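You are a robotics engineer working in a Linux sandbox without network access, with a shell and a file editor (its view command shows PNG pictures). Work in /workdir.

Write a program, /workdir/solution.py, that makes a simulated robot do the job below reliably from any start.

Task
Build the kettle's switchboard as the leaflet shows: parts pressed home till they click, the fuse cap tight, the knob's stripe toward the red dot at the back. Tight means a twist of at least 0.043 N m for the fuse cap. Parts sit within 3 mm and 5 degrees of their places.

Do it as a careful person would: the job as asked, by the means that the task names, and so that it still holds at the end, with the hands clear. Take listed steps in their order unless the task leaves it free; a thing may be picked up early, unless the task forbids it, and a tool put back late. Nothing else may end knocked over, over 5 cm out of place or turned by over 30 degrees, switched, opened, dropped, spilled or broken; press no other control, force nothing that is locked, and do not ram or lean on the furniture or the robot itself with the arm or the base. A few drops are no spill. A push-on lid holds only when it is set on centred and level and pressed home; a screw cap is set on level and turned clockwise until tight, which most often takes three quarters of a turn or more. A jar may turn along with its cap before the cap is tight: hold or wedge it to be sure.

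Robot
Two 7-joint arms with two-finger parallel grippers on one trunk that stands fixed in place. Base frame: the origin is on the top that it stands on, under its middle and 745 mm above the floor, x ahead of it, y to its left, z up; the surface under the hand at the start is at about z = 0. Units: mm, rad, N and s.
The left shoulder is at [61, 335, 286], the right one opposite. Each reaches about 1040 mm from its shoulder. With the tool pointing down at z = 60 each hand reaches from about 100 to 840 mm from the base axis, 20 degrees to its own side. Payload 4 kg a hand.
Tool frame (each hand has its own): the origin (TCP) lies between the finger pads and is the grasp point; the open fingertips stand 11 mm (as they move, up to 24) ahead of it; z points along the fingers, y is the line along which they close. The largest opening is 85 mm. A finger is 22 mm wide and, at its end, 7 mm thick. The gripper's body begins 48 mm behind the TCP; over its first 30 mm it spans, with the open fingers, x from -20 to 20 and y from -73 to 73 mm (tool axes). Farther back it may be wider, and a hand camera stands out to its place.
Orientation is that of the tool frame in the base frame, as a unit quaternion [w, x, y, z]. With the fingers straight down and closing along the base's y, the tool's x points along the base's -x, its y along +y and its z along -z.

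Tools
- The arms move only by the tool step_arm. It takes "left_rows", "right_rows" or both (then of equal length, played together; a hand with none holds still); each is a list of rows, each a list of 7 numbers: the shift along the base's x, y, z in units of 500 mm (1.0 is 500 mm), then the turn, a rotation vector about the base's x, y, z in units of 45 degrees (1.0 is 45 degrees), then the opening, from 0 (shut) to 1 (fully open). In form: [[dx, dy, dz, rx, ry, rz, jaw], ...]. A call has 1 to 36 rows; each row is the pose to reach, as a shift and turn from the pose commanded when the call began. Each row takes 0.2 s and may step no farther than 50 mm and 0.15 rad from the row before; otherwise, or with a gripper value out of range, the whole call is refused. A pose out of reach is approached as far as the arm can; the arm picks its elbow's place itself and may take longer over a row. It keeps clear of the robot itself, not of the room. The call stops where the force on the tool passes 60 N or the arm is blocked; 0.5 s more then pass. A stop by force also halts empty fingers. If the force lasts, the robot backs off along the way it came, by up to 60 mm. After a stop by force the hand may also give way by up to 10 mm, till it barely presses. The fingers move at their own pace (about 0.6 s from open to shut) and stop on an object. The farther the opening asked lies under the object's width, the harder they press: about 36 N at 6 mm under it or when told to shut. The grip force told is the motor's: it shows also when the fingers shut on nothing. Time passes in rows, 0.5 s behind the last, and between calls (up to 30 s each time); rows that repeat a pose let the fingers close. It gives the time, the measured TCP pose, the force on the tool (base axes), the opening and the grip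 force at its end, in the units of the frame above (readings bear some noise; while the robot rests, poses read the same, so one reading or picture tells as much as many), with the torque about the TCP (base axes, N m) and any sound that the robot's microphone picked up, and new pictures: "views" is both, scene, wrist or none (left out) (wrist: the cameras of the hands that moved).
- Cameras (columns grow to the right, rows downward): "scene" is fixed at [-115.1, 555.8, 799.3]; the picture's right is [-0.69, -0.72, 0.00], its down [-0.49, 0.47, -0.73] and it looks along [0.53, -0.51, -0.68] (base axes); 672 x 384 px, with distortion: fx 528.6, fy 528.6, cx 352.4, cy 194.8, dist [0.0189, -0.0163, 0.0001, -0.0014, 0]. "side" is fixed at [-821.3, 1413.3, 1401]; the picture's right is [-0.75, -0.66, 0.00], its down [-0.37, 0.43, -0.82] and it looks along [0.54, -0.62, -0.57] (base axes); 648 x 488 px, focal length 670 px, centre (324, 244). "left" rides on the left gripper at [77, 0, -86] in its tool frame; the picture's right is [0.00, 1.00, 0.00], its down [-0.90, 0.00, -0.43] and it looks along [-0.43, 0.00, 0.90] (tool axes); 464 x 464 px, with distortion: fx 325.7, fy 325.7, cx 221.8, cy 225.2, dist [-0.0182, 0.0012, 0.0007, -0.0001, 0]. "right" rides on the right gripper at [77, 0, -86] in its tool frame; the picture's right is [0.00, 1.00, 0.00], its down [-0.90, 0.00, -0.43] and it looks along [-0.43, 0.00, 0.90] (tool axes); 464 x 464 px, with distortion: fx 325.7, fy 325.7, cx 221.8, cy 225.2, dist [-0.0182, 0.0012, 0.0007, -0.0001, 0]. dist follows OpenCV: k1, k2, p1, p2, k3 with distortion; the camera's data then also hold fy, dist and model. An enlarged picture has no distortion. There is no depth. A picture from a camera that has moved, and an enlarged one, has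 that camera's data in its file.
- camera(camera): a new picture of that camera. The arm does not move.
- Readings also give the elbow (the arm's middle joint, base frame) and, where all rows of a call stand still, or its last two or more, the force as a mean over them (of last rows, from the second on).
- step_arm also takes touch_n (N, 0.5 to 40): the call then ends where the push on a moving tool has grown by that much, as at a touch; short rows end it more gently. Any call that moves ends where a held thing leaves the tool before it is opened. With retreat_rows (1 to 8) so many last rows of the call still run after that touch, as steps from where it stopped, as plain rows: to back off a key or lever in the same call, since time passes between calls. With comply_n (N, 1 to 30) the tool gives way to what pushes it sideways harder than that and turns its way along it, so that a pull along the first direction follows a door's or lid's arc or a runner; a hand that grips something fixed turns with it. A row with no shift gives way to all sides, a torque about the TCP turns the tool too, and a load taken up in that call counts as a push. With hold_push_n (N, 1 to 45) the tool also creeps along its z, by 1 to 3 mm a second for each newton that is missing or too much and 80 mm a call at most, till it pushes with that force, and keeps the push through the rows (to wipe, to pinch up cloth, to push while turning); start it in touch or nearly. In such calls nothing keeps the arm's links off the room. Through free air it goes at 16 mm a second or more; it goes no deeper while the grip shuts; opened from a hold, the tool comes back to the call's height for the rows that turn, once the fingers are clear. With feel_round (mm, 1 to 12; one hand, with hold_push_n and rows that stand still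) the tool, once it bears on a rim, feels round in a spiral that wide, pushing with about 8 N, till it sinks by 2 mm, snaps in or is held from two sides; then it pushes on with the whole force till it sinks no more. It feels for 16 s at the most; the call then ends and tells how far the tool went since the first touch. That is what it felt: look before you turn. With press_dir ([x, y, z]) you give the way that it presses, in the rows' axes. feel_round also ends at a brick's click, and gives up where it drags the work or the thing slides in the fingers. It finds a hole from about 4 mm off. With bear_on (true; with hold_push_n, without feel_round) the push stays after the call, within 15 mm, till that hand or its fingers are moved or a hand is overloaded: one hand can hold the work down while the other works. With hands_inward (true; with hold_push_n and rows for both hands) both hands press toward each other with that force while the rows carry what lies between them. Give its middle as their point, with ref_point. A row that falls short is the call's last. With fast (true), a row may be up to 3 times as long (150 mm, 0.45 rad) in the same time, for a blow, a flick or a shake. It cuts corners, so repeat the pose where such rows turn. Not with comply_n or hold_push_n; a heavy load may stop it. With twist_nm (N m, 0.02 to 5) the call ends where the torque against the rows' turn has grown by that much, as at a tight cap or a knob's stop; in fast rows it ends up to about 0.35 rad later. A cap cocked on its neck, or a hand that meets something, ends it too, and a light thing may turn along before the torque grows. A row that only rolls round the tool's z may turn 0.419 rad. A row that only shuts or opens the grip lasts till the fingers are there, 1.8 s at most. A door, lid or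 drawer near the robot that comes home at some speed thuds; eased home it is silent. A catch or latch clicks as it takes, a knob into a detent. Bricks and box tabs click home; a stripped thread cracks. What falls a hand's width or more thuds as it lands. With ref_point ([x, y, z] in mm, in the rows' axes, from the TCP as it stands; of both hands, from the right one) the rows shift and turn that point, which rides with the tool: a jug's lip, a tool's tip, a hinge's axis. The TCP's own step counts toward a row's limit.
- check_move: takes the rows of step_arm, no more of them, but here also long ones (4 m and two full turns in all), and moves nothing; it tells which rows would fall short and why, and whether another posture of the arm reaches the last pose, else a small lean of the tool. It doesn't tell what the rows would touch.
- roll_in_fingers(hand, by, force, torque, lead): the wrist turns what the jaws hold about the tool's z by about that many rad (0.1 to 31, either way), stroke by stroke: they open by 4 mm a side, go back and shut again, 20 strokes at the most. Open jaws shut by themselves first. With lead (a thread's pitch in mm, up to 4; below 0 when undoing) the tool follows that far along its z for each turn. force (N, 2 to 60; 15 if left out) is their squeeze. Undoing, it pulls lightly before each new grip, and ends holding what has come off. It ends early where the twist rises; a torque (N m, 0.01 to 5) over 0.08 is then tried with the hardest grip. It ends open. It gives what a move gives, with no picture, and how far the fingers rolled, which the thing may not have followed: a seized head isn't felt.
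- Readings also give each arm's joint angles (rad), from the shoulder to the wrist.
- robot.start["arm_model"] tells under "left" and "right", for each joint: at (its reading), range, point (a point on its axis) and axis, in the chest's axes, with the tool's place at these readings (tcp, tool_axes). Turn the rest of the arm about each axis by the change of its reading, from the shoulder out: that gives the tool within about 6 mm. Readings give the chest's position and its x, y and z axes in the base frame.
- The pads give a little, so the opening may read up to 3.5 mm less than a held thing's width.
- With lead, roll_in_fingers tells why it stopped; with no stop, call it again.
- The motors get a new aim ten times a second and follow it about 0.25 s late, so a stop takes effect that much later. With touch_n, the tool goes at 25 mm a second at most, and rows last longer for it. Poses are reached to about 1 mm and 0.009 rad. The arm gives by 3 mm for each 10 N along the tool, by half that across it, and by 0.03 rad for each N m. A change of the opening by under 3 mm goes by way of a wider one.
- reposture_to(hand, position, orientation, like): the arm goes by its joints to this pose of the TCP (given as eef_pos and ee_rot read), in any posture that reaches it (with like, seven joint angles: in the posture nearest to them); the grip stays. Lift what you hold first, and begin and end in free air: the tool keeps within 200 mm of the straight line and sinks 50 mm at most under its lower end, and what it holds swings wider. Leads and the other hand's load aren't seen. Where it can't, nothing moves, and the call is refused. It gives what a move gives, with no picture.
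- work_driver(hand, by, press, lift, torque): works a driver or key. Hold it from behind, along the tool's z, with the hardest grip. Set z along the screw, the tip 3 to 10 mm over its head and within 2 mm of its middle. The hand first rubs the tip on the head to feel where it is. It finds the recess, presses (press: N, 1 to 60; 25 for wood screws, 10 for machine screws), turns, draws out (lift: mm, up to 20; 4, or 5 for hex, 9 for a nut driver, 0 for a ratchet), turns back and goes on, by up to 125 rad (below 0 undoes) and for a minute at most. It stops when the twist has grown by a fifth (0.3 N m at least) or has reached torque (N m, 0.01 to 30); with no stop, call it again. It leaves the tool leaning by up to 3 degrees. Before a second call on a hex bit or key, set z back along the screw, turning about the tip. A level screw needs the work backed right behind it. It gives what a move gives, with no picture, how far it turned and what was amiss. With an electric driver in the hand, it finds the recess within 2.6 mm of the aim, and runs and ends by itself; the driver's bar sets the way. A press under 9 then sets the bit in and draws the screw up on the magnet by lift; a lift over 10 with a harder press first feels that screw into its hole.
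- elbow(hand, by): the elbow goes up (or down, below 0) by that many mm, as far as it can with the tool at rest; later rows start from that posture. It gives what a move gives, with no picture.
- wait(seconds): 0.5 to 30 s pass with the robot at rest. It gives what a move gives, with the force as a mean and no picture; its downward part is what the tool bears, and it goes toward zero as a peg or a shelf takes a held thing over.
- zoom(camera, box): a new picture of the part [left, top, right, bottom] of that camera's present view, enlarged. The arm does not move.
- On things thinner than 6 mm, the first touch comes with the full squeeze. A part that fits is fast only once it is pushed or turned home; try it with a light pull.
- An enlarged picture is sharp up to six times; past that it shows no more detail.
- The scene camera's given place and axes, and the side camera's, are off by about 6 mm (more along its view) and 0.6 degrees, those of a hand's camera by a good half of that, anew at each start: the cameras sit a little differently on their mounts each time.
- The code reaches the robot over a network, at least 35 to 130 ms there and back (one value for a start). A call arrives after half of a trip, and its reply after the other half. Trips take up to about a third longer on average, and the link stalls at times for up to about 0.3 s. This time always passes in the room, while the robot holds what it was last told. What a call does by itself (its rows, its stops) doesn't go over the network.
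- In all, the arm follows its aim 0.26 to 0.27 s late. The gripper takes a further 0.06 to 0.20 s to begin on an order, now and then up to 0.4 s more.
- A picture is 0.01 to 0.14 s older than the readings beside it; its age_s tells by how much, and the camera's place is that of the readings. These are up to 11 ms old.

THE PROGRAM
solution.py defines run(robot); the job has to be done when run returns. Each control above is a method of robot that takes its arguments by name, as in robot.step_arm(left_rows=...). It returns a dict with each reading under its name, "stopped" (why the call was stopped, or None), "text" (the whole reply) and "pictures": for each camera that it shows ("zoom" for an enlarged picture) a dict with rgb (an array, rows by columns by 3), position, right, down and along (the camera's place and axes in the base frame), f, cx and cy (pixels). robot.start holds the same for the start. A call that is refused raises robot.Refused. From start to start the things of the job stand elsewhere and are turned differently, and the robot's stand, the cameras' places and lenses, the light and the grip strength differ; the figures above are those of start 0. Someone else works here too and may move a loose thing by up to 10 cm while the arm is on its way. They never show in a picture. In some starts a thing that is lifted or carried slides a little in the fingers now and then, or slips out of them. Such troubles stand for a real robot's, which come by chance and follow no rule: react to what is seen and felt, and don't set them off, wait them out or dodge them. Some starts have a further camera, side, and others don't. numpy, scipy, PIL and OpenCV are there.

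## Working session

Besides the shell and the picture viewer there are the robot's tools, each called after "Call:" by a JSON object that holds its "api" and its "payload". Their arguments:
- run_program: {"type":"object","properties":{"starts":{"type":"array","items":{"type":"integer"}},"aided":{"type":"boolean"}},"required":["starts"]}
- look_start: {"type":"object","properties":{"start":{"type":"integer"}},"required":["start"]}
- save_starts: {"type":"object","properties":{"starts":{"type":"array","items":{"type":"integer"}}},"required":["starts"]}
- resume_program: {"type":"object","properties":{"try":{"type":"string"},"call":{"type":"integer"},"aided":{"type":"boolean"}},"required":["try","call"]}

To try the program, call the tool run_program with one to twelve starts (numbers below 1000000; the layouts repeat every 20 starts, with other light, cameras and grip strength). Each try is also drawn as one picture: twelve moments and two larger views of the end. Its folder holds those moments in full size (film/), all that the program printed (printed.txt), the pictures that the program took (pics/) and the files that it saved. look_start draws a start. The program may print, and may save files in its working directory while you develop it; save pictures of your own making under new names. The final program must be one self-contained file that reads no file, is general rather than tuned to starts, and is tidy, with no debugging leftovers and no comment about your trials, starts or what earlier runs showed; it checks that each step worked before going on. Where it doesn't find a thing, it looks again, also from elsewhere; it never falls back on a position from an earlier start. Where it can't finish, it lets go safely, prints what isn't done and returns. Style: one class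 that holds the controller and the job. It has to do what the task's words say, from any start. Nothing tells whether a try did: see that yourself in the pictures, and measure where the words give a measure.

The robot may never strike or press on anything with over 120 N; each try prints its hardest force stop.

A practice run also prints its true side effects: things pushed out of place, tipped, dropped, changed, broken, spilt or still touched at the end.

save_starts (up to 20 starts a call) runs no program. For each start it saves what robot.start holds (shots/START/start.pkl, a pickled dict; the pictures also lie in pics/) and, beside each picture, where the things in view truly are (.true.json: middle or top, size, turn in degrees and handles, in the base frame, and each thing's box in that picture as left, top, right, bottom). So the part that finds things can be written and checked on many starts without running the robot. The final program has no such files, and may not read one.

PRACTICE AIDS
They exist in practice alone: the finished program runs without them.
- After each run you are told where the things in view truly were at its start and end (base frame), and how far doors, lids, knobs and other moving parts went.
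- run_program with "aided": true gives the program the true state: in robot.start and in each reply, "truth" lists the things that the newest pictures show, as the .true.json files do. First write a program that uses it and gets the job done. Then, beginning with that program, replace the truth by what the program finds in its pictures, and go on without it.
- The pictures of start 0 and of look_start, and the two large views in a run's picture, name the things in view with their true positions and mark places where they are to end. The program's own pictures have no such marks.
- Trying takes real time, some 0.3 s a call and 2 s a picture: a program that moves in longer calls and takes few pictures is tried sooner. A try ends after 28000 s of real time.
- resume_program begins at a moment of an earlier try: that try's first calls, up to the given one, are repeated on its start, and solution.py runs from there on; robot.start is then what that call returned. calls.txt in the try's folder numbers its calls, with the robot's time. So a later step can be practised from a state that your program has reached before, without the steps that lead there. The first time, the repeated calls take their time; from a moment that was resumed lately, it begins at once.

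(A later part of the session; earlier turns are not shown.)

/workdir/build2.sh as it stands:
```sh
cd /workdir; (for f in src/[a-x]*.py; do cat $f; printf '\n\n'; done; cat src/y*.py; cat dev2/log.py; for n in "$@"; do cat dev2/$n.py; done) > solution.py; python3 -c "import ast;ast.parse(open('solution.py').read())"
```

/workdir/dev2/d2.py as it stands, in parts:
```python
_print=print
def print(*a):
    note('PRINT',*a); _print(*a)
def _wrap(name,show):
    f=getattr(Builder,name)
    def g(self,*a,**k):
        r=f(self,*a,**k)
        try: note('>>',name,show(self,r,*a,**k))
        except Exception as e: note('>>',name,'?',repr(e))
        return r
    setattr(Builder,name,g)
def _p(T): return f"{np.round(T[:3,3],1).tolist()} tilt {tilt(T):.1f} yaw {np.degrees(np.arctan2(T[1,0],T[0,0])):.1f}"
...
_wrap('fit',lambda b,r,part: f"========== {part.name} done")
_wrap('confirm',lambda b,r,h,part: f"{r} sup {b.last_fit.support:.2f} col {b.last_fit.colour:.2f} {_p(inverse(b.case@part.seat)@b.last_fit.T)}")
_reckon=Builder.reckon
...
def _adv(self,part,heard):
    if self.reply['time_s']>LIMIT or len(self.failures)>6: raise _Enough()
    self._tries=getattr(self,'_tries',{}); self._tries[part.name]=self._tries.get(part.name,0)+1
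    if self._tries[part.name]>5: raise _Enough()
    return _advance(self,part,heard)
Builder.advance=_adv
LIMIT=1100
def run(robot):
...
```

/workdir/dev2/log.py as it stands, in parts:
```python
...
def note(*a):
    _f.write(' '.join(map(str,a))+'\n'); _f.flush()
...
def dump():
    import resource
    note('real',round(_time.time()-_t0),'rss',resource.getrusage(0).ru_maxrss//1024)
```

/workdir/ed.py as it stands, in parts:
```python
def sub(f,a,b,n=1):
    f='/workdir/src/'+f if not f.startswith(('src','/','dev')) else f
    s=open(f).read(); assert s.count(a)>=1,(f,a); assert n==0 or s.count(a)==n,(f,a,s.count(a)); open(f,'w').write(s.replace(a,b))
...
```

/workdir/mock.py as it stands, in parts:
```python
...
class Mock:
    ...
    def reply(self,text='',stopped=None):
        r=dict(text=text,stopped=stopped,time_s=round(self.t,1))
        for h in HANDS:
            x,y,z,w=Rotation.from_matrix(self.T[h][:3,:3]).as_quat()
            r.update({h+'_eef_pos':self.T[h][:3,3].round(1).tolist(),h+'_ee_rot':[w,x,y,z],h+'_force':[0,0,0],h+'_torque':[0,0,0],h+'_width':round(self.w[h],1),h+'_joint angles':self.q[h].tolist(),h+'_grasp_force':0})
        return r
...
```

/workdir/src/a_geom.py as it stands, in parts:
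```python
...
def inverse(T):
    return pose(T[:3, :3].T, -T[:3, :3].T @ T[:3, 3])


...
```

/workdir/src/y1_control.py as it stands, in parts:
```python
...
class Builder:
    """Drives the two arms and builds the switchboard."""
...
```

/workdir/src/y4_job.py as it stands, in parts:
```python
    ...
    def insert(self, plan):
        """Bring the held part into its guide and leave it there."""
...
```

```bash
cd /workdir; cat ed.py; cat > /tmp/e7.py <<'EOF'
import sys; sys.path.insert(0,'/workdir')
from ed import *
D='dev2/d2.py'
sub(D,"    note('PRINT',*a); _print(*a)","""    note('PRINT',*a); _print(*a); e=_sys.exc_info()[1]
    if e is not None and type(e) is not RuntimeError and a[0]!='dev limit':
        import traceback; note(traceback.format_exc())""")
sub(D,"""_wrap('confirm',lambda b,r,h,part: f"{r} sup {b.last_fit.support:.2f} col {b.last_fit.colour:.2f} {_p(inverse(b.case@part.seat)@b.last_fit.T)}")""",
"""_wrap('fit_in_place',lambda b,r,part,places,v: f"{part.name} sup {r.support:.2f} col {r.colour:.2f} {_p(inverse(places[0])@r.T)}")
_wrap('confirm',lambda b,r,h,part: r)
_fw=Builder.find_way
def _fw2(self,hand,goal,posture,roundabout=False):
    r=_fw(self,hand,goal,posture,roundabout)
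    if r is None or r[1]: note('>> find_way',hand,'NONE' if r is None else f"swings {len(r[1])}",_p(self.aim[hand]),'->',_p(goal))
    if r is None:
        d={k:v for k,v in self.__dict__.items() if k not in('robot','troubles','lenses','reply','held')}; d['reply']={k:v for k,v in self.reply.items() if k!='pictures'}
        _pickle.dump((d,self.held and (self.held.part.name,self.held.T,self.held.hand),hand,goal,posture),open(f'way{self._n}.pkl','wb'))
    return r
Builder.find_way=_fw2""")
sub(D,"self._tries[part.name]>5","self._tries[part.name]>8"); sub(D,"LIMIT=1100","LIMIT=1500")
EOF
python3 /tmp/e7.py; sh build2.sh d2; cat src/a_geom.py src/b_things.py
```

```text
def sub(f,a,b,n=1):
    f='/workdir/src/'+f if not f.startswith(('src','/','dev')) else f
    s=open(f).read(); assert s.count(a)>=1,(f,a); assert n==0 or s.count(a)==n,(f,a,s.count(a)); open(f,'w').write(s.replace(a,b))
def method(f,name,new):
    """replace a def (method or function) by new text"""
    import re
    f='/workdir/src/'+f; s=open(f).read()
    m=re.search(r'^( *)def '+name+r'\(',s,re.M); ind=m.group(1)
    e=re.search(r'\n\n+(?= {0,%d}[^ \n])'%len(ind),s[m.end():])
    end=m.end()+e.start() if e else len(s.rstrip('\n'))
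    new=new.strip('\n')
    if not new: open(f,'w').write(s[:m.start()]+s[end:].lstrip('\n')); return
    open(f,'w').write(s[:m.start()]+new+s[end:])
import contextlib
import functools
import itertools
import re
from types import SimpleNamespace

import cv2
import numpy as np
from scipy.optimize import least_squares, linear_sum_assignment
from scipy.spatial import ConvexHull
from scipy.spatial.transform import Rotation

# ---------------------------------------------------------------- poses (4 x 4, mm)

EX, EY, EZ = np.eye(3)


def unit(v):
    v = np.asarray(v, float)
    return v / (np.linalg.norm(v, axis=-1, keepdims=True) + 1e-12)


def pose(rotation=None, position=(0, 0, 0)):
    T = np.eye(4)
    if rotation is not None:
        T[:3, :3] = rotation
    T[:3, 3] = position
    return T


def shift(x=0.0, y=0.0, z=0.0):
    return pose(None, (x, y, z))


def turn(axis, degrees):
    return pose(Rotation.from_rotvec(unit(axis) * np.radians(degrees)).as_matrix())


def twist(v):
    """The pose for a rotation vector followed by a shift."""
    return pose(cv2.Rodrigues(np.array(v[:3], float))[0], v[3:])


def rotvec(R):
    return Rotation.from_matrix(R[:3, :3]).as_rotvec()


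def inverse(T):
    return pose(T[:3, :3].T, -T[:3, :3].T @ T[:3, 3])


def apply(T, points):
    return np.asarray(points, float) @ T[:3, :3].T + T[:3, 3]


def angle_between(a, b):
    return float(np.degrees(np.arccos(np.clip(unit(a) @ unit(b), -1, 1))))


def tilt(T):
    return angle_between(T[:3, 2], EZ)


def about(point, T):
    """The motion T, made about this point."""
    return pose(None, point) @ T @ pose(None, -np.asarray(point))


def spread_directions(count):
    z, a = 1 - (2 * np.arange(count) + 1) / count, 2.39996 * np.arange(count)
    return np.c_[np.sqrt(1 - z * z) * np.cos(a), np.sqrt(1 - z * z) * np.sin(a), z]


def leaning(source, target):
    """The shortest turn that takes one direction to another."""
    axis = np.cross(source, target)
    return turn(axis if np.linalg.norm(axis) > 1e-9 else EX, angle_between(source, target))


def beside(A, B):
    """How far two poses lie apart, seen from above."""
    return float(np.linalg.norm((A - B)[:2, 3]))


def gap(A, B):
    """How far two poses lie apart: mm and degrees."""
    return float(np.linalg.norm(A[:3, 3] - B[:3, 3])), float(np.degrees(np.linalg.norm(rotvec(A @ inverse(B)))))


# ---------------------------------------------------------------- shapes: convex solids and the marks drawn on them

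COLOURS = ("black", "white", "grey", "red", "orange", "green", "steel", "gold", "brown", "mat", "wood", "print", "any")


def block(width, depth, low, high, x=0.0, y=0.0):
    return np.array([(x + i * width / 2, y + k * depth / 2, z) for i in (-1, 1) for k in (-1, 1) for z in (low, high)])


def ring(diameter, z, x=0.0, y=0.0, sides=24):
    a = np.arange(sides) * 2 * np.pi / sides
    return np.c_[x + diameter / 2 * np.cos(a), y + diameter / 2 * np.sin(a), np.full(sides, float(z))]


def lathe(*profile, x=0.0, y=0.0, sides=24):
    """A round solid through the given (diameter, height) pairs."""
    return np.vstack([ring(diameter, z, x, y, sides) for diameter, z in profile])


def outline(width, depth, z, x=0.0, y=0.0):
    return np.array([(x + i * width / 2, y + k * depth / 2, z) for i, k in ((-1, -1), (1, -1), (1, 1), (-1, 1))])


def planes_of(points):
    equations = ConvexHull(points).equations
    return equations[np.unique(np.round(equations, 5) + 0.0, axis=0, return_index=True)[1]]


def moved_planes(T, plane_sets):
    back = inverse(T)
    return [planes @ back for planes in plane_sets]


def edge_samples(solids, marks, spacing):
    """Rows of place, direction, the normals on either side, length, and 0 / 1 / 2 for a crease, a rounding, a mark."""
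    rows = []

    def add(a, b, first, second, kind):
        length = np.linalg.norm(b - a)
        count = max(1, round(length / spacing))
        for t in (np.arange(count) + 0.5) / count:
            rows.append([*(a + t * (b - a)), *((b - a) / length), *first, *second, length / count, kind])

    for points, _ in solids:
        hull = ConvexHull(points)
        for i, (corners, neighbours) in enumerate(zip(hull.simplices, hull.neighbors)):
            for opposite, k in enumerate(neighbours):
                first, second = hull.equations[i, :3], hull.equations[k, :3]
                if k > i and first @ second < 0.9999:
                    add(*points[np.delete(corners, opposite)], first, second, first @ second > 0.45)
    for points, normal, _ in marks:
        for a, b in zip(points, np.roll(points, -1, axis=0)):
            add(a, b, normal, normal, 2)
    return np.array(rows)


def skin_samples(solids, marks, spacing):
    """Rows of place, normal, area and colour, spread evenly over the surfaces."""
    rows = []
    for points, colour in solids:
        hull = ConvexHull(points)
        a, b, c = points[hull.simplices].transpose(1, 0, 2)
        areas = np.linalg.norm(np.cross(b - a, c - a), axis=1) / 2
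        count = max(12, int(areas.sum() / spacing ** 2))
        steps = np.arange(count) + 0.5
        face = np.searchsorted(np.cumsum(areas), steps / count * areas.sum())
        u, v = np.sqrt(steps * 0.7548777 % 1)[:, None], (steps * 0.5698403 % 1)[:, None]
        places = (1 - u) * a[face] + u * (1 - v) * b[face] + u * v * c[face]
        rows.append(np.c_[places, hull.equations[face, :3], np.tile((areas.sum() / count, COLOURS.index(colour)), (count, 1))])
    rows = np.vstack(rows)
    for points, normal, colour in marks:
        if colour:
            prism = planes_of(np.vstack([points - normal, points + normal]))
            rows[(rows[:, :3] @ prism[:, :3].T + prism[:, 3]).max(1) < 0, 7] = COLOURS.index(colour)
    return rows


def make_shape(solids, marks=(), spacing=1.5):
    """A shape from convex solids (points, colour) and closed marks (points, normal, colour) that lie on them."""
    edges, skin = edge_samples(solids, marks, spacing), skin_samples(solids, marks, 1.8 * spacing)
    corners = np.vstack([points for points, _ in solids])
    return SimpleNamespace(points=edges[:, :3], tangents=edges[:, 3:6], first=edges[:, 6:9], second=edges[:, 9:12],
                           length=edges[:, 12], rounded=edges[:, 13] == 1, mark=edges[:, 13] == 2,
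                           skin=skin[:, :3], normals=skin[:, 3:6], area=skin[:, 6], colour=skin[:, 7].astype(int),
                           solids=solids, marks=marks, planes=[planes_of(points) for points, _ in solids],
                           corners=corners[ConvexHull(corners).vertices], middle=(corners.min(0) + corners.max(0)) / 2,
                           size=np.ptp(corners, axis=0), skin_shown=None, edges_shown=None)


def hidden(points, eye, plane_sets, clearance=0.25):
    """Which points the convex solids hide from the eye."""
    rays = eye - points
    covered = np.zeros(len(points), bool)
    for planes in plane_sets:
        height = points @ planes[:, :3].T + planes[:, 3] + clearance
        slope = rays @ planes[:, :3].T
        t = -height / np.where(np.abs(slope) < 1e-9, 1e-9, slope)
        enter = np.where(slope < 0, t, 0).max(1)
        leave = np.where(slope >= 0, t, 1).min(1)
        covered |= np.maximum(enter, 0) < np.minimum(leave, 1)
    return covered
# ---------------------------------------------------------------- the things of the job
# Each thing's own axes: x along the switchboard, y toward its back, z up.

BOARD_TOP, CASE_TOP = 9.0, 59.0
SLOTS = ((-100.8, 22), (-78.2, 22), (-55.6, 22), (-22.0, 44), (11.6, 22), (45.2, 44), (89.8, 44))
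CASE = make_shape([(block(280, 104, -50, -40), "brown"), (block(248, 66, -40, 0), "white")],
                  [(outline(width - 3.4, 34.6, 0, x), EZ, "any") for x, width in SLOTS], spacing=3)
FUSE_STAND, LIGHT_STAND, FRAME_REST = shift(-310, 95), shift(320, 92), shift(0, -85, 10)
BOARD = make_shape([(block(735.6, 295.6, -1, 0), "mat"), (block(28, 28, 0, 12, *FUSE_STAND[:2, 3]), "wood"),
                    (block(48, 40, 0, 18, *LIGHT_STAND[:2, 3]), "any"),
                    *[(block(12, 70, 0, 10, x, FRAME_REST[1, 3]), "wood") for x in (-80, 80)]], spacing=6)
LEAFLET = make_shape([(np.array([(x, y, z) for x in (-210, 210) for y, z in ((0, 0), (124, 265), (128, 263), (6, 0))]),
                       "print"), (block(420, 189, 0, 1, y=100.5), "print")], spacing=8)
LEAFLET_ROOM = np.array([(x, y, z) for x in (-210, 210) for y, z in ((0, 0), (124, 265), (130, 265), (195, 0))])

ROOM = [block(4000, 4000, -200, -BOARD_TOP), block(740, 300, -BOARD_TOP, 0), block(4000, 200, -BOARD_TOP, 2000, y=545),
        block(200, 4000, -BOARD_TOP, 2000, x=815)]
TABLE_TOP = np.array([(-610, -400), (680, 410)])
UNSEEN_ROOM = [block(4000, 4000, -200, 110), block(600, 4000, 0, 275, x=750), block(200, 4000, 0, 2000, x=835),
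               block(4000, 200, 0, 2000, y=-775)]


def module(width, colour, solids=(), marks=()):
    """A flange on a black body with a brass clip at either end."""
    body = np.vstack([block(width - 6.4, 31.6, 0, 0), block(width - 4, 34, 1.2, 20.15)])
    clips = [(np.array([(x, side * 17.0, z) for x, z in ((-3.1, 3), (3.1, 3), (3.1, 12), (-3.1, 12))]), side * EY, "any")
             for side in (-1, 1)]
    return make_shape([(body, "black"), (block(width - 0.3, 39.7, 20.15, 30.85), colour), *solids], [*clips, *marks])


def rocker(colour):
    return [(np.vstack([block(17, 0, 31, 32.4), block(17, 0, 31, 34, y=y)]), colour) for y in (-16, 16)]


def holes(*places):
    return [(ring(diameter, 31, x, y, 16), EZ, "any") for diameter, x, y in places]


def dial():
    ticks = [(apply(turn(EZ, angle), outline(0.6, 3.1, 31, 0, 16)), EZ, None) for angle in range(30, 360, 30)]
    return [(ring(5, 31, 0, 16.6, 12), EZ, "red"), *ticks]


def rounded_box(width, depth, low, high, radius):
    inset = [(0, 1, 1), (1, 0, 1), (1, 1, 0), (0.3, 0.3, 1), (0.3, 1, 0.3), (1, 0.3, 0.3)]
    return np.vstack([block(width - 2 * radius * i, depth - 2 * radius * k, low + radius * n, high - radius * n)
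                      for i, k, n in inset])


def make_part(name, shape, seat, band, entry, release, press, folds=2, is_round=False, stand=None):
    """
    seat: its place in the case's axes; band: the heights between which it is gripped;
    entry, release: how far over its seat it meets its guide, and where it is let go;
    press: the opening and height of the fingertips that press it home, and their force;
    folds: how many turns of it fit (0: any); stand: its holder in the board's axes, if it cannot stand alone.
    """
    return SimpleNamespace(name=name, shape=shape, seat=seat, band=band, entry=entry, release=release, press=press,
                           folds=folds, is_round=is_round, stand=stand, clicks=press[2] > 10)


def slot_part(name, slot, shape, top=31.0, folds=2):
    return make_part(name, shape, shift(SLOTS[slot][0], 0, -20), (20, 31), 20, 10, (22, top, 25), folds)


PARTS = {part.name: part for part in (
    slot_part("fuse holder", 0, module(22, "black", [(lathe((11.4, 31), (11.4, 37), (10.6, 38)), "black")],
                                       [(ring(8, 38, sides=16), EZ, None)])),
    slot_part("pilot lamp", 1, module(22, "orange", [(block(16, 30, 31, 33), "orange")]), 33),
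    slot_part("red switch", 2, module(22, "red", rocker("red")), 33.7),
    slot_part("three-pin socket", 3, module(44, "white", marks=holes((7.4, 0, 11), (5.5, -9.5, -8), (5.5, 9.5, -8))), folds=1),
    slot_part("white switch", 4, module(22, "white", rocker("white")), 33.7),
    slot_part("two-pin socket", 5, module(44, "grey", marks=holes((5.9, -9.5, 0), (5.9, 9.5, 0)))),
    slot_part("timer unit", 6, module(44, "white", [(lathe((6, 31), (6, 40.5), (4, 42), sides=12), "steel")], dial()), folds=1),
    make_part("cover frame", make_shape([*[(block(246, 9.4, 0, 9, y=y), "gold") for y in (-25.3, 25.3)],
                                         *[(block(10.4, 41.2, 0, 9, x=x), "gold") for x in (-117.8, 117.8)]], spacing=3),
              shift(), (0, 9), 11, 3, (45, 9, 30)),
    make_part("fuse", make_shape([(lathe((6, low), (6, high), sides=16), colour)
                                  for low, high, colour in ((6, 29, "any"), (0, 6, "steel"), (29, 35, "steel"))], spacing=1),
              shift(SLOTS[0][0], 0, -6.7), (0, 35), 24.7, 6, (0, 35, 4), 0, True, FUSE_STAND),
    make_part("fuse cap", make_shape([(lathe((19.6, 0), (19.3, 21)), "black")], [(ring(12.6, 0), -EZ, None)]),
              shift(SLOTS[0][0], 0, 11), (0, 21), 7.5, 2.5, (0, 21, 4), 0, True),
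    make_part("timer knob", make_shape([(lathe((25.3, 0), (23.5, 17)), "black")],
                                       [(outline(2.6, 11, 17.8, 0, 5.6), EZ, "white"), (ring(6.4, 0, sides=12), -EZ, None)]),
              shift(SLOTS[6][0], 0, 11.3), (0, 17), 10.7, 3, (0, 17, 18), 1, True),
    make_part("night light", make_shape([(rounded_box(38, 34, 16, 38, 3), "green"),
                                         (lathe((27, 38), (26, 42), (21.5, 46), (12, 49), (3, 50)), "white"),
                                         *[(lathe((2.4, 0), (4.2, 2), (4.2, 16), x=x, sides=8), "any") for x in (-9.5, 9.5)]]),
              shift(SLOTS[5][0], 0, -5), (18, 36), 16, 7, (0, 50, 40), stand=LIGHT_STAND @ shift(z=1)))}
FRAME, FUSE, CAP, KNOB = map(PARTS.get, ("cover frame", "fuse", "fuse cap", "timer knob"))
CAP_PITCH, CAP_TORQUE = 1.5, 0.12
STRIPE = make_shape([(block(2.6, 11, 17.7, 17.8, y=5.6), "white")], spacing=0.7)


def seats(part):
    """All the turns of a part's seat that are as good as one another."""
    return [part.seat @ turn(EZ, angle) for angle in range(0, 360, 360 // (part.folds or 12))]


def misturn(part, T):
    """By how many degrees a part at T, in the case's axes, is turned from the nearest way that it should sit."""
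    return part.folds and (np.degrees(np.arctan2(T[1, 0], T[0, 0])) + 180 / part.folds) % (360 / part.folds) - 180 / part.folds


@functools.cache
def assembly(*names):
    """The case with these parts in their places, as one shape."""
    solids, marks = list(CASE.solids), list(CASE.marks)
    for part in map(PARTS.get, names):
        solids += [(apply(part.seat, points), colour) for points, colour in part.shape.solids
                   if apply(part.seat, points)[:, 2].max() > 0.5]
        marks += [(apply(part.seat, points), normal, colour) for points, normal, colour in part.shape.marks
                  if normal[2] > 0.5]
    return make_shape(solids, marks, spacing=3)
```

```bash
cd /workdir; cat src/c1_pictures.py
```

```text
# ---------------------------------------------------------------- pictures

def make_view(picture, hand, tcp, mount, pixels=None):
    """A hand camera's picture, reduced to so many pixels across, with the tool's pose and the camera's."""
    u, _, vt = np.linalg.svd(np.c_[picture["right"], picture["down"], picture["along"]])
    tool = pose(u @ vt @ CAMERA_IN_TOOL[:3, :3].T, tcp)
    tone = np.array(picture["rgb"], np.float32)
    scale = min(1.0, (pixels or np.inf) / tone.shape[1])
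    tone = cv2.GaussianBlur(cv2.resize(tone, None, fx=scale, fy=scale, interpolation=cv2.INTER_AREA), (0, 0), 0.8)
    return SimpleNamespace(tone=tone, hand=hand, tool=tool, T=tool @ mount, f=scale * float(picture["f"]),
                           centre=scale * (np.array([picture["cx"], picture["cy"]]) + 0.5) - 0.5,
                           size=np.array(tone.shape[1::-1]), robot_depth=np.full(tone.shape[:2], 1e4, np.float32))


def project(view, points):
    local = (np.asarray(points, float) - view.T[:3, 3]) @ view.T[:3, :3]
    depth = np.maximum(local[..., 2:], 1.0)
    return view.centre + view.f * local[..., :2] / depth, depth[..., 0]


def sight_lines(view, pixels):
    pixels = np.asarray(pixels, float)
    local = np.concatenate([(pixels - view.centre) / view.f, np.ones(pixels.shape[:-1] + (1,))], -1)
    return unit(local @ view.T[:3, :3].T)


def on_level(view, pixels, z):
    rays = sight_lines(view, pixels)
    return view.T[:3, 3] + rays * ((z - view.T[2, 3]) / np.minimum(rays[..., 2:], -0.05))


def in_picture(view, pixels, margin=2):
    return ((pixels >= margin) & (pixels <= view.size - 1 - margin)).all(-1)


def sample(image, pixels):
    grid = np.ascontiguousarray(pixels, np.float32).reshape(len(pixels), -1, 2)
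    values = cv2.remap(image, grid, None, cv2.INTER_LINEAR, borderMode=cv2.BORDER_REPLICATE)
    return values.reshape(pixels.shape[:-1] + image.shape[2:])


def mask_robot(view, spheres, margin):
    """Note for each pixel how near the camera the robot's own body is."""
    view.robot_depth[max(0, int(view.centre[1] + 0.58 * view.f)):] = 0
    local = (spheres[:, :3] - view.T[:3, 3]) @ view.T[:3, :3]
    for centre, radius in sorted(zip(local, spheres[:, 3] * 1.06 + margin), key=lambda item: -item[0][2]):
        distance = np.linalg.norm(centre)
        if distance > 1.2 * radius:
            side = unit(np.cross(centre, EX + 0.3 * EY))
            rim = centre + ring(2 * radius * distance / np.sqrt(distance ** 2 - radius ** 2), 0, sides=12)[:, :2] @ [
                side, np.cross(unit(centre), side)]
            if rim[:, 2].min() > 5:
                pixels = np.clip(view.centre + view.f * rim[:, :2] / rim[:, 2:], -2e4, 2e4)
                cv2.fillConvexPoly(view.robot_depth, np.round(pixels).astype(np.int32), float(centre[2] - radius))


def in_sight(view, points, screens=()):
    pixels, depth = project(view, points)
    column, row = np.clip(np.round(pixels), 0, view.size - 1).astype(int).T
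    return (in_picture(view, pixels, 3) & (depth < view.robot_depth[row, column])
            & ~hidden(points, view.T[:3, 3], screens, 0.0))


def facing_edges(shape, eye):
    """The edge samples that show from the eye (in the shape's axes), and how plain each should be."""
    rays = eye - shape.points
    first, second = (rays * shape.first).sum(1) > 0, (rays * shape.second).sum(1) > 0
    index = np.flatnonzero(np.where(shape.rounded, first ^ second, first | second))
    index = index[~hidden(shape.points[index], eye, shape.planes)]
    return index, np.where((first ^ second)[index] | shape.mark[index], 1.0, 0.4)


def seen_edges(shape, T, view, screens=()):
    index, plain = facing_edges(shape, apply(inverse(T), view.T[:3, 3]))
    keep = in_sight(view, apply(T, shape.points[index]), screens)
    return index[keep], plain[keep]


def match_edges(shape, T, view, index, reach):
    """Look across each predicted edge, up to reach mm, for the likeliest edge in the picture."""
    world = apply(T, shape.points[index])
    pixels, depth = project(view, world)
    along = project(view, world + 0.1 * shape.tangents[index] @ T[:3, :3].T)[0] - pixels
    scale = view.f / np.median(depth)
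    weight = shape.length[index] * np.minimum(1, np.linalg.norm(along, axis=1) / (0.1 * scale))
    along = unit(along)
    across = along[:, ::-1] * (-1, 1)
    span = int(np.ceil(reach * scale)) + 2
    steps = np.arange(-span - 1, span + 2)
    grid = (pixels[:, None, None] + steps[:, None, None] * across[:, None, None]
            + np.array([-1.5, 0, 1.5])[:, None] * along[:, None, None])
    tone = sample(view.tone, grid)
    profile = tone.mean(2)
    slope = np.linalg.norm(profile[:, 2:] - profile[:, :-2], axis=2) / 2
    drift = np.linalg.norm(tone[:, 1:-1, 2] - tone[:, 1:-1, 0], axis=2) / 3
    inner = slope[:, 1:-1]
    peak = (inner >= slope[:, :-2]) & (inner > slope[:, 2:]) & (drift[:, 1:-1] < 0.7 * inner)
    contrast = inner ** 2 * 64 / (profile[:, 2:-2].mean(2) + 6)
    strength = peak * contrast / (contrast + 25)
    best = (strength * np.exp(-0.5 * (steps[2:-2] / (0.6 * span)) ** 2)).argmax(1)
    rows = np.arange(len(best))
    before, at, after = (slope[rows, best + k] for k in range(3))
    offset = steps[2:-2][best] + np.clip(0.5 * (before - after) / np.minimum(before - 2 * at + after, -1e-6), -0.5, 0.5)
    return SimpleNamespace(world=world, pixels=pixels, across=across, offset=offset, depth=depth, scale=scale,
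                           strength=strength[rows, best], weight=weight, index=index)


FREE, RESTING, LEVEL = (0.02,) * 6, (0.15, 0.15, 0.15, 0.02, 0.02, 1.5), (1e3, 1e3, 0.02, 0.02, 0.02, 1e3)


def fit_pose(shape, T, views, reaches=(3, 2, 1.2, 0.8, 0.5), stiffness=FREE, screens=(), axes=np.eye(3), start=None):
    """Move a shape till its edges lie on those in the views; stiffness holds back its turn and shift in these axes."""
    start = T if start is None else start
    spring = np.kron(np.eye(2), axes) * np.array(stiffness, float) * (20, 20, 20, 1, 1, 1)
    spring = spring @ spring.T
    for reach in reaches:
        middle = apply(T, shape.middle)
        slopes, errors, weights = [], [], []
        for view in views:
            index, plain = seen_edges(shape, T, view, screens)
            if len(index) > 2:
                m = match_edges(shape, T, view, index, reach)
                slant = ((m.pixels - view.centre) * m.across).sum(1) / view.f
                push = np.c_[m.across, -slant] @ view.T[:3, :3].T
                slopes.append(np.c_[np.cross(m.world - middle, push), push])
                errors.append(m.offset * m.depth / view.f)
                weights.append(m.strength * m.weight * np.sqrt(plain) * min(1, m.scale / 4))
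        if not slopes:
            break
        J, error, weight = np.vstack(slopes), np.concatenate(errors), np.concatenate(weights)
        gone = np.r_[rotvec(T[:3, :3] @ start[:3, :3].T), middle - apply(start, shape.middle)]
        step = np.zeros(6)
        for width in (0.6, 0.4, 0.25, 0.2):
            w = weight / (1 + ((error - J @ step) / (width * reach)) ** 2) ** 2
            step = np.linalg.solve(J.T @ (J * w[:, None]) + spring + np.diag((40, 40, 40, 0.1, 0.1, 0.1)),
                                   J.T @ (w * error) - spring @ gone)
        T = about(middle, twist(step)) @ T
    return T


def edge_support(shape, T, views, tolerance=0.35, screens=(), upright=1.0):
    """The share of the predicted edges that the views confirm, and their length; upright weighs those that run down the picture."""
    found = total = 0.0
    for view in views:
        index, plain = seen_edges(shape, T, view, screens)
        if len(index) > 2:
            m = match_edges(shape, T, view, index, tolerance)
            weight = m.weight * plain * (m.across ** 2 @ (upright, 1))
            found += (weight * m.strength * np.exp(-0.5 * (m.offset / max(tolerance * m.scale, 0.8)) ** 2)).sum()
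            total += weight.sum()
    return found / (total + 1e-6), total


def best_fit(shape, guesses, views, reaches, stiffness=FREE, screens=()):
    """Of the fits from several guesses the one that the views confirm best, and how well."""
    fits = [fit_pose(shape, T, views, reaches[:3], stiffness, screens) for T in guesses]
    T = max(fits, key=lambda T: edge_support(shape, T, views, reaches[2], screens)[0])
    T = fit_pose(shape, T, views, reaches[2:], stiffness, screens)
    return T, edge_support(shape, T, views, reaches[-1], screens)[0]


def around(T, step):
    return [shift(step * i, step * k) @ T for i, k in ((0, 0), (1, 1), (1, -1), (-1, 1), (-1, -1))]


def calibrate(views, mounts, case):
    """The cameras' mounts and the pose of the case that agree with all these views of it."""
    seen = []
    for view in views:
        T, support = best_fit(CASE, around(case, 5), [view], (8, 5, 3, 2, 1.2, 0.8, 0.6), (8, 8, 0.1, 0.02, 0.02, 0.1))
        index, plain = seen_edges(CASE, T, view)
        if support > 0.3 and len(index) > 100:
            seen.append((view, match_edges(CASE, T, view, index, 0.6), np.sqrt(plain)))

    def unpack(p):
        return ({hand: mounts[hand] @ twist(p[6 * i:6 * i + 6] / (100, 100, 100, 1, 1, 1)) for i, hand in enumerate(HANDS)},
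                case @ shift(*p[12:14]) @ turn(EZ, p[14]))

    def errors(p):
        new_mounts, new_case = unpack(p)
        parts = [0.02 * p]
        for view, m, plain in seen:
            moved = SimpleNamespace(T=view.tool @ new_mounts[view.hand], f=view.f, centre=view.centre)
            miss = ((project(moved, apply(new_case, CASE.points[m.index]))[0] - m.pixels) * m.across).sum(1) - m.offset
            parts.append(miss / m.scale * plain * np.sqrt(m.strength * m.weight / 3))
        return np.concatenate(parts)

    rough = least_squares(errors, np.zeros(15)).x
    return *unpack(least_squares(errors, rough, loss="soft_l1", f_scale=0.2).x), [view.hand for view, _, _ in seen]
```

```bash
cd /workdir; cat src/c2_find.py
```

```text
# ---------------------------------------------------------------- finding things by their colours and edges

# colour: share, then the means and the spreads of log red / green, log green / blue and log brightness, against the mat's
PALETTE = {
    "black": ((.35, .28, -.14, -.15, .03, .04, .35), (.25, .09, .07, -1.45, .1, .08, .3), (.2, .5, .32, -1.15, .08, .13, .28),
              (.2, .28, -.01, -1.05, .08, .07, .4)),
    "white": ((.7, .28, -.13, .95, .03, .04, .16), (.15, .29, -.07, .65, .03, .04, .2), (.15, .3, 0, .05, .07, .07, .45)),
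    "grey": ((.8, .255, -.16, .5, .025, .035, .2), (.2, .26, -.05, -.35, .08, .07, .4)),
    "red": ((.4, 1.37, -.03, -.14, .12, .05, .2), (.3, 1.05, -.12, .27, .15, .04, .2), (.2, 1.4, .14, -.75, .25, .1, .25),
            (.1, .65, -.16, .65, .2, .04, .2)),
    "orange": ((.4, .78, .64, .17, .06, .17, .3), (.4, .85, 1.17, 0, .05, .33, .3), (.15, .64, .25, .55, .07, .14, .15),
               (.05, .4, -.1, .9, .1, .1, .15)),
    "green": ((.45, -.11, .32, .2, .04, .06, .22), (.35, -.09, .4, -.26, .09, .07, .25), (.2, 0, .2, .36, .07, .08, .28)),
    "steel": ((.5, .31, 0, 0, .05, .06, .35), (.4, .29, -.08, .5, .04, .05, .35), (.1, .15, 0, .1, .08, .05, .3)),
    "gold": ((.45, .43, .38, .43, .025, .08, .18), (.25, .39, .22, .6, .025, .09, .18), (.2, .42, .53, -.5, .07, .15, .25),
             (.1, .31, .03, .7, .05, .2, .4)),
    "brown": ((.4, .65, .4, -.7, .04, .09, .33), (.35, .59, .23, -.4, .05, .08, .25), (.25, .48, .03, .06, .06, .08, .26)),
    "mat": ((.85, 0, 0, 0, .03, .03, .18), (.15, .01, .03, -.42, .035, .035, .2)),
    "wood": ((.45, .49, .25, .33, .03, .05, .16), (.35, .46, .19, .52, .03, .06, .16), (.15, .52, .3, .05, .035, .045, .24),
             (.05, .53, .32, -.35, .04, .05, .2), (.04, .15, .08, .05, .08, .04, .25), (.04, .33, .15, .15, .08, .05, .3))}
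SHADES = (np.arange(-0.4, 1.9, 0.02), np.arange(-0.5, 1.7, 0.025), np.arange(-2.0, 1.5, 0.1))
VIEW_DIRECTIONS = spread_directions(150)
ORIENTATIONS = np.array([turn(EZ, yaw) @ leaning(up, EZ) for up in (EZ, -EZ, EX, -EX, EY, -EY, *spread_directions(60))
                         for yaw in range(0, 360, 18)])


def colour_table():
    """How well each colour explains each shade, from 0 to 1; and how surely the shade is that of a part."""
    density = np.zeros((len(COLOURS), *map(len, SHADES)), np.float32)
    for colour, lumps in PALETTE.items():
        for share, *lump in lumps:
            bells = [np.exp(-0.5 * ((axis - mean) / spread) ** 2) / spread for axis, mean, spread in zip(SHADES, lump, lump[3:])]
            density[COLOURS.index(colour)] += share * np.einsum("i,j,k->ijk", *bells)
    density = density.reshape(len(COLOURS), -1)
    parts, ground = density[:COLOURS.index("gold")].max(0), density[COLOURS.index("mat"):].max(0)
    fits = (density + 0.01) / (density + 0.03 + np.maximum(0.03 * density.max(0), 0.4 * (ground - density)))
    mat, wood = fits[COLOURS.index("mat")].copy(), fits[COLOURS.index("wood")]
    fits[COLOURS.index("mat")], fits[COLOURS.index("print")] = (1 + mat - wood) / 2, 0.8 - 0.8 * np.maximum(mat, wood)
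    fits[COLOURS.index("any")] = 0.6
    return fits, parts / (parts + 3 * ground + 0.1)


FITS, FOREGROUND = colour_table()


def mat_colour(view):
    pixels = view.tone[view.robot_depth > 500]
    red, green, blue = pixels.T
    pixels = pixels[(green > 1.04 * red) & (green > 1.1 * blue) & (green > 25)]
    return np.median(pixels, 0) if len(pixels) > 8000 else None


def read_shades(view, mat):
    logs = np.log(view.tone + 6) - np.log(mat + 6).astype(np.float32)
    features = (logs[..., 0] - logs[..., 1], logs[..., 1] - logs[..., 2], logs.mean(2))
    view.shade = np.ravel_multi_index([np.round((feature - axis[0]) / (axis[1] - axis[0])).astype(int)
                                       for feature, axis in zip(features, SHADES)], [*map(len, SHADES)], mode="clip").astype(np.int32)
    view.unexplained, view.slants = view.robot_depth > 5000, None


def edge_nearness(view):
    """For each of six slants how near each pixel is to an edge of that slant, from 0 to 255."""
    if view.slants is None:
        coarse = min(1.0, 1.8 * view.T[2, 3] / view.f)
        root = np.sqrt(cv2.resize(view.tone, None, fx=coarse, fy=coarse, interpolation=cv2.INTER_AREA) + 6)
        right, down = cv2.Sobel(root, -1, 1, 0), cv2.Sobel(root, -1, 0, 1)
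        slopes = [np.linalg.norm(right * np.cos(a) + down * np.sin(a), axis=2) for a in np.arange(6, dtype=np.float32) * np.pi / 6]
        sharp = [np.maximum(0, slopes[k - 3] - 1.5 * slopes[k]) ** 2 for k in range(6)]
        view.slants = np.uint8([cv2.resize(cv2.GaussianBlur(255 * s / (s + 4), (0, 0), 1.2), view.size) for s in sharp])
    return view.slants


def silhouette(view, points, grow):
    """The pixels that a convex solid, grown by so many mm, covers."""
    mask = np.zeros(view.shade.shape, np.uint8)
    pixels, depth = project(view, points)
    hull = cv2.convexHull(np.clip(np.round(pixels), -2e4, 2e4).astype(np.int32))
    cv2.fillConvexPoly(mask, hull, 1)
    cv2.polylines(mask, [hull], True, 1, int(np.clip(2 * grow * view.f / np.median(depth), 1, 80)))
    return mask > 0


def explain(view, things, grow=2.5):
    """Mark the pixels that the robot and the known things (by name: shape and pose) account for."""
    view.unexplained = view.robot_depth > 5000
    for name, (shape, T) in things.items():
        if in_picture(view, project(view, apply(T, shape.points))[0], -60).any() or name in ("case", "leaflet"):
            pieces = {"leaflet": [(LEAFLET_ROOM, "any")], "board": [piece for piece in shape.solids if piece[1] == "any"],
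                      "case": shape.solids + [(points, "any") for points, _, _ in shape.marks]}.get(name, shape.solids)
            for points, colour in pieces:
                covered = silhouette(view, apply(T, points), grow)
                if name == "case" and colour != "any":
                    covered[covered] = FITS[COLOURS.index(colour)][view.shade[covered]] > 0.2
                view.unexplained &= ~covered


def find_spots(view, board, level=20.0):
    """Patches in a part's colours that nothing known explains: their place, size and area in each colour."""
    scale = view.f / np.linalg.norm(on_level(view, view.size / 2, level) - view.T[:3, 3])
    brush = np.ones((max(3, 2 * int(1.5 * scale) + 1),) * 2, np.uint8)
    mask = ((FOREGROUND[view.shade] > 0.5) & view.unexplained).astype(np.uint8)
    mask = cv2.morphologyEx(cv2.morphologyEx(mask, cv2.MORPH_OPEN, brush), cv2.MORPH_CLOSE, brush)
    count, labels = cv2.connectedComponents(mask)
    rim = cv2.dilate(np.pad(view.robot_depth < 5000, 1, constant_values=True).astype(np.uint8), brush)[1:-1, 1:-1]
    spots = []
    for label in range(1, count):
        rows, columns = np.nonzero(labels == label)
        places = on_level(view, np.c_[columns, rows], level)
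        middle = on_level(view, (columns.mean(), rows.mean()), level)
        pixel_area = (project(view, middle)[1] / view.f) ** 2
        size = 2 * np.linalg.norm(places - middle, axis=1).max()
        on_board = apply(inverse(board), middle)[:2]
        if len(rows) * pixel_area > 50 and size < 190 and (TABLE_TOP[0] < on_board).all() and (on_board < TABLE_TOP[1]).all():
            areas = (FITS[:, view.shade[rows, columns]] > 0.6).sum(1) * pixel_area
            spots.append(SimpleNamespace(point=middle, size=size, view=view, area=len(rows) * pixel_area, areas=areas,
                                         ray=unit(middle - view.T[:3, 3]), whole=not rim[rows, columns].any()))
    return spots


def height_map(things):
    """The height of whatever lies under a place, in cells of 3 mm."""
    heights = np.zeros((500, 700), np.float32)
    solids = [apply(T, points) for name, (shape, T) in things.items() if name != "leaflet" for points, _ in shape.solids]
    for points in sorted(solids, key=lambda points: points[:, 2].max()):
        hull = cv2.convexHull(np.round(points[:, 1::-1] / 3 + (350, 100)).astype(np.int32))
        cv2.fillConvexPoly(heights, hull, float(points[:, 2].max()))
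    return heights


def height_under(heights, points):
    cells = np.clip(np.round(points[..., :2] / 3 + (100, 350)).astype(int), 0, np.array(heights.shape) - 1)
    return heights[cells[..., 0], cells[..., 1]]


def lift_needed(shape, poses, heights):
    """How far each of the poses has to rise to rest on what lies under it."""
    points = np.vstack([shape.corners[::1 + len(shape.corners) // 40], shape.skin[::1 + len(shape.skin) // 60]])
    world = points @ poses[:, :3, :3].transpose(0, 2, 1) + poses[:, None, :3, 3]
    return (height_under(heights, world) - world[..., 2]).max(1)


def facing(shape, poses, view):
    """The poses in the camera's axes, and for each the direction from which the camera sees the shape."""
    if shape.skin_shown is None:
        eyes = shape.middle + 400 * VIEW_DIRECTIONS
        shape.skin_shown = np.array([~hidden(shape.skin, eye, shape.planes) for eye in eyes])
        shape.edges_shown = np.array([np.bincount(*facing_edges(shape, eye), len(shape.points)) for eye in eyes])
    local = (inverse(view.T) @ poses).astype(np.float32)
    return local, unit(-np.einsum("nij,ni->nj", local[:, :3, :3], local[:, :3, 3]) - shape.middle)


def sighted(view, local, points, weights):
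    """For rows of poses and weighted points: pose and point numbers, places, pixel rows and columns, and weights."""
    which, index = np.nonzero(weights)
    places = (points.astype(np.float32) @ local[:, :3, :3].transpose(0, 2, 1) + local[:, None, :3, 3])[which, index]
    column, row = (np.float32(view.centre + 0.5) + view.f * places[:, :2] / np.maximum(places[:, 2:], 1)).astype(int).T
    inside = (column >= 0) & (column < view.size[0]) & (row >= 0) & (row < view.size[1])
    row, column = row * inside, column * inside
    return which, index, places, row, column, weights[which, index] * (inside & view.unexplained[row, column])


def colour_scores(shape, poses, views, samples):
    """For each pose the area that shows the right colour less the area that does not, and the area looked at."""
    step = max(1, len(shape.skin) // (2 * samples))
    score, looked_at = np.zeros((2, len(poses)))
    for view in views:
        local, towards = facing(shape, poses, view)
        weights = np.maximum(0, towards @ shape.normals[::step].T) * shape.skin_shown[:, ::step][(towards @ VIEW_DIRECTIONS.T).argmax(1)]
        which, index, places, row, column, area = sighted(view, local, shape.skin[::step], weights * shape.area[::step] * step)
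        area *= (view.T[2, 3] / np.maximum(places[:, 2], 50)) ** 2
        score += np.bincount(which, area * (2 * FITS[shape.colour[::step][index], view.shade[row, column]] - 1), len(poses))
        looked_at += np.bincount(which, area, len(poses))
    return score, looked_at


def rough_scores(shape, poses, views, samples):
    """For each pose how well colours and edges fit."""
    if len(poses) > 600:
        return np.concatenate([rough_scores(shape, half, views, samples) for half in np.array_split(poses, 2)])
    step = max(1, len(shape.points) // (4 * samples))
    score = colour_scores(shape, poses, views, samples)[0]
    for view in views:
        local, towards = facing(shape, poses, view)
        weights = (shape.edges_shown * shape.length)[:, ::step][(towards @ VIEW_DIRECTIONS.T).argmax(1)] * step
        which, index, places, row, column, length = sighted(view, local, shape.points[::step], weights)
        along = (shape.tangents[::step].astype(np.float32) @ local[:, :3, :3].transpose(0, 2, 1))[which, index]
        right, down = (along[:, :2] - places[:, :2] * along[:, 2:] / np.maximum(places[:, 2:], 1)).T
        nearness = edge_nearness(view)[np.round(np.arctan2(down, right) * 6 / np.pi).astype(int) % 6, row, column]
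        score += np.bincount(which, length * np.hypot(right, down) * 14 * (nearness / 255 - 0.15), len(poses))
    return score


def climb(shape, poses, views, steps, settle, samples):
    """Shake the poses by the given (keep, tries, turn, shift) steps and keep for each what scores best."""
    random = np.random.default_rng(0)
    scores = rough_scores(shape, poses, views, samples)
    for keep, tries, turn_by, shift_by in steps:
        poses = poses[np.argsort(-scores)[:keep]]
        shaken = np.repeat(poses, tries, 0)
        noise = random.normal(size=(len(shaken), 6)) * np.r_[np.radians(turn_by), shift_by]
        noise[::tries] = 0
        middles = shaken[:, :3, :3] @ shape.middle + shaken[:, :3, 3] + noise[:, 3:]
        shaken[:, :3, :3] = Rotation.from_rotvec(noise[:, :3]).as_matrix() @ shaken[:, :3, :3]
        shaken[:, :3, 3] = middles - shaken[:, :3, :3] @ shape.middle
        shaken = settle(shaken)
        table = rough_scores(shape, shaken, views, samples).reshape(-1, tries)
        poses, scores = shaken[np.arange(len(table)) * tries + table.argmax(1)], table.max(1)
    return poses[np.argsort(-scores)]


def find_level(shape, guess, spread, views, screens=()):
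    """A large thing that stands level within (mm, mm, degrees) of a guess: its pose and how well its edges fit."""
    offsets = np.random.default_rng(0).uniform(-1, 1, (600, 3)) * spread
    poses = np.array([guess] + [shift(x, y) @ guess @ turn(EZ, yaw) for x, y, yaw in offsets])
    steps = [(keep, 12, (0, 0, size / 4), (size, size, 0)) for keep, size in ((20, 16), (10, 10), (6, 6), (4, 4), (3, 3), (3, 2))]
    poses = climb(shape, poses, views, steps, lambda poses: poses, 1000)
    return best_fit(shape, [*poses[1:], *around(poses[0], 6)], views, (12, 7, 4, 3, 2, 1.5), LEVEL, screens)


def surroundings(things):
    """What a part may rest on and hide behind."""
    screens = [moved_planes(T, shape.planes[1:] if shape is BOARD else shape.planes) for shape, T in things.values()]
    return SimpleNamespace(heights=height_map(things), screens=sum(screens, []))


def judge(part, T, views, scene):
    """How well a part in this pose agrees with the views. The fuse, all glass and mirror, has no colour to go by."""
    colour, area = (float(value[0]) for value in colour_scores(part.shape, T[None], views, 1000))
    support, length = edge_support(part.shape, T, views, 0.5, scene.screens)
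    share = 0.35 if part is FUSE else colour / (area + 1e-6)
    return SimpleNamespace(part=part, T=T, support=support, colour=share, score=colour + 12 * length * (support - 0.2),
                           plausible=support > max(0.36, 0.9 - share) and length > 0.6 * part.shape.size.max())


def follow_stripe(part, T, views, screens):
    """The pose of a part, for the knob turned about its axis to where the stripe's own edges point."""
    if part is not KNOB:
        return T
    stripe = fit_pose(STRIPE, T, views, (1.2, 0.8, 0.6, 0.4, 0.4), LEVEL, screens, T[:3, :3])
    return pose(stripe[:3, :3], T[:3, 3]) if edge_support(STRIPE, stripe, views, 0.3, screens)[0] > 0.6 else T


def lookalikes(part, T):
    """Poses in which the part has much the same outline."""
    turns = [turn(EZ, angle) for angle in (range(0, 360, 20) if part.is_round else (0, 90, 180, 270))]
    if part.folds != 1:
        turns = turns[:1 if part.is_round else 2]
    if part.shape.solids[-1][1] == "black":
        turns += [turn(EY, 180) @ R for R in turns]
    return [T @ about(part.shape.middle, R) for R in turns]


def refine(part, T, views, scene, reaches=(4, 2.5, 1.5, 1, 0.7)):
    """Fit a lying or standing part's edges; one that stands about upright is set right on what is under it."""
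    found = judge(part, fit_pose(part.shape, T, views, reaches, RESTING, scene.screens), views, scene)
    standing = found.T if tilt(found.T) < 14 else T
    if tilt(standing) < 14:
        middle = apply(standing, part.shape.middle)
        upright = about(middle, leaning(standing[:3, 2], EZ)) @ standing
        lifts = [*height_under(scene.heights, middle + ring(10, 0, sides=4)) - upright[2, 3],
                 *lift_needed(part.shape, upright[None], scene.heights), *[T[2, 3] - upright[2, 3]] * (tilt(T) < 0.01)]
        lift, ray = min(lifts, key=abs), middle - views[0].T[:3, 3]
        if abs(lift) < 7:
            upright = shift(*ray * lift / min(ray[2], -50)) @ upright
            level = judge(part, fit_pose(part.shape, upright, views, reaches[1:], LEVEL, scene.screens), views, scene)
            if level.score > (0.75 if tilt(found.T) < 7 or part is FRAME else 0.94) * found.score:
                return level
    return found


def group_spots(spots):
    """For each thing the two or three clearest patches that show it from different places."""
    groups = []
    for spot in sorted(spots, key=lambda spot: (not spot.whole, -spot.area)):
        group = min(groups, key=lambda group: np.linalg.norm(group[0].point - spot.point), default=None)
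        if group is None or np.linalg.norm(group[0].point - spot.point) > max(20, 0.45 * group[0].size):
            groups.append([spot])
        elif spot.whole == group[0].whole and all(gap(spot.view.T, other.view.T)[0] > 20 for other in group):
            group.append(spot)
    return [group[:3] for group in groups]


def rough_poses(part, spots, heights):
    """Poses in which the part's colours cover the patches well, no two leaning alike, and the best score."""
    shape, views = part.shape, [spot.view for spot in spots[:2]]
    ups = ORIENTATIONS[:, 2, :3]
    poses = ORIENTATIONS[(part.folds == 1) | ((ups[:, 0] > -0.01) & ((np.abs(ups[:, 1]) < 0.3) | (not part.is_round)))].copy()

    def settle(poses):
        poses[:, 2, 3] += lift_needed(shape, poses, heights)
        return poses

    poses[:, :3, 3] = spots[0].point - poses[:, :3, :3] @ shape.middle
    poses[:, :3, 3] += lift_needed(shape, poses, heights)[:, None] * spots[0].ray / spots[0].ray[2]
    wide = max(4.0, (spots[0].size - np.linalg.norm(shape.size)) / 2)
    steps = [(120, 6, 4, wide), (60, 8, 5, 3), (30, 12, 4, 2), (16, 16, 3, 1.2), (8, 24, 2, 0.7)]
    free = climb(shape, settle(poses), views, [(keep, tries, (a, a, a), (d, d, 0)) for keep, tries, a, d in steps], settle, 100)
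    standing = climb(shape, poses[:20], views, [(keep // 4, 2 * tries, (0, 0, a), (d, d, 0)) for keep, tries, a, d in steps], settle, 100)
    guesses = []
    for T in free:
        if len(guesses) < 3 and all(angle_between(T[2, :3], other[2, :3]) > 15 for other in guesses):
            guesses.append(T)
    guesses = np.array([*guesses, standing[0]])
    scores = rough_scores(shape, guesses, views, 200)
    return guesses[scores > 0.7 * scores.max()], scores.max()


def best_of(fits):
    return max(fits, key=lambda fit: fit.score)


def best_lookalike(found, views, scene):
    part = found.part
    poses = sorted(lookalikes(part, found.T)[1:], key=lambda T: -judge(part, T, views, scene).score)[:2]
    return best_of([found, *(refine(part, T, views, scene, (3, 2, 1.2, 0.7)) for T in poses)])


def recognise(names, spots, scene):
    """For each of the named parts that these patches could be, its best fit."""
    views = [spot.view for spot in spots]
    rough = {name: rough_poses(PARTS[name], spots, scene.heights) for name in names if could_be(PARTS[name], spots)}
    enough = max([0.2 * spots[0].area, *(0.6 * score for _, score in rough.values())])
    fits = {name: best_of(refine(PARTS[name], T, views, scene) for T in guesses)
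            for name, (guesses, score) in rough.items() if score > enough}
    leader = fits and best_of(fits.values())
    for name, fit in fits.items():
        if fit is not leader and np.allclose(fit.part.shape.size[:2], leader.part.shape.size[:2], atol=7):
            fit = best_of([fit, refine(fit.part, leader.T, views, scene)])
        fits[name] = best_lookalike(fit, views, scene)
    return fits


def could_be(part, spots):
    """Whether the patches show enough of the part's main colour."""
    colour = "green" if part.name == "night light" else part.shape.solids[-1 if part.is_round else 1][1]
    return any(spot.areas[COLOURS.index(colour)] > min(0.15 * spot.area, 200) for spot in spots)


def identify(names, spots, scene):
    """Share the named parts out among the patches: the fits that are plausible, by name."""
    fits = [recognise(names, group, scene) for group in group_spots(spots)]
    scores = np.array([[fit[name].score if name in fit and fit[name].plausible else 0 for name in names] for fit in fits])
    pairs = zip(*linear_sum_assignment(scores, maximize=True)) if fits else ()
    return {names[k]: fits[i][names[k]] for i, k in pairs if scores[i, k] > 0.8 * scores[i].max()}


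def find_frame(near, views, scene):
    """The cover frame, wherever it lies around a place."""
    def settle(poses):
        poses[:, 2, 3] += lift_needed(FRAME.shape, poses, scene.heights)
        return poses

    offsets = np.random.default_rng(0).uniform(-1, 1, (4000, 3)) * (150, 150, 90)
    poses = np.array([near] + [shift(x, y) @ near @ turn(EZ, yaw) for x, y, yaw in offsets])
    steps = [(keep, 12, (size / 3, size / 3, size / 3), (size, size, 0)) for keep, size in ((80, 12), (40, 8), (20, 5), (10, 3), (5, 2))]
    poses = climb(FRAME.shape, settle(poses), views, steps, settle, 200)
    return best_of(refine(FRAME, T, views, scene, (8, 5, 3, 2, 1.2)) for T in (near, *poses[:3]))


def fit_in_hand(held, tool, views, screens):
    """The pose of a held part, and whether it has slid or swung between the finger pads."""
    shape, pad = held.part.shape, np.array([0, 0, tip_depth(held.width) - 4])

    def slipped(along, down, angle):
        return tool @ about(pad, shift(along, 0, down) @ turn(EY, angle)) @ held.T

    def fit(guess, reaches, swing, slide, sink):
        stiffness = (8, swing, 0.2 if held.part.is_round else 8, slide, 0.02, sink)
        T = fit_pose(shape, guess, views, reaches, stiffness, screens, tool[:3, :3])
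        slip = inverse(tool) @ T @ inverse(held.T)
        along, _, down = apply(slip, pad) - pad
        doubt = 0.012 * abs(along) + 0.005 * max(down, -4 * down) + 0.2 * abs(rotvec(slip)[1])
        return SimpleNamespace(T=T, score=edge_support(shape, T, views, 0.4, screens, upright=0.3)[0] - doubt)

    far = np.array([slipped(*slip) for slip in itertools.product(range(-10, 11, 2), range(-4, 13, 2), range(-30, 31, 5))])
    guesses = [*far[np.argsort(-rough_scores(shape, far, views, 150))[:2]],
               *(slipped(0, down, angle) for down in (0, 2.5, 5, 7.5) for angle in (-5, 0, 5))]
    firm = fit(tool @ held.T, (2, 1.2, 0.8, 0.6, 0.5), *((8, 0.02, 3) if held.sure else (0.5, 0.02, 0.7)))
    loose = best_of(fit(guess, (1.5, 1, 0.7, 0.5), 0.3, 0.3, 0.1) for guess in guesses)
    has_slipped = loose.score > firm.score + 0.06
    return follow_stripe(held.part, loose.T if has_slipped else firm.T, views, screens), has_slipped
```

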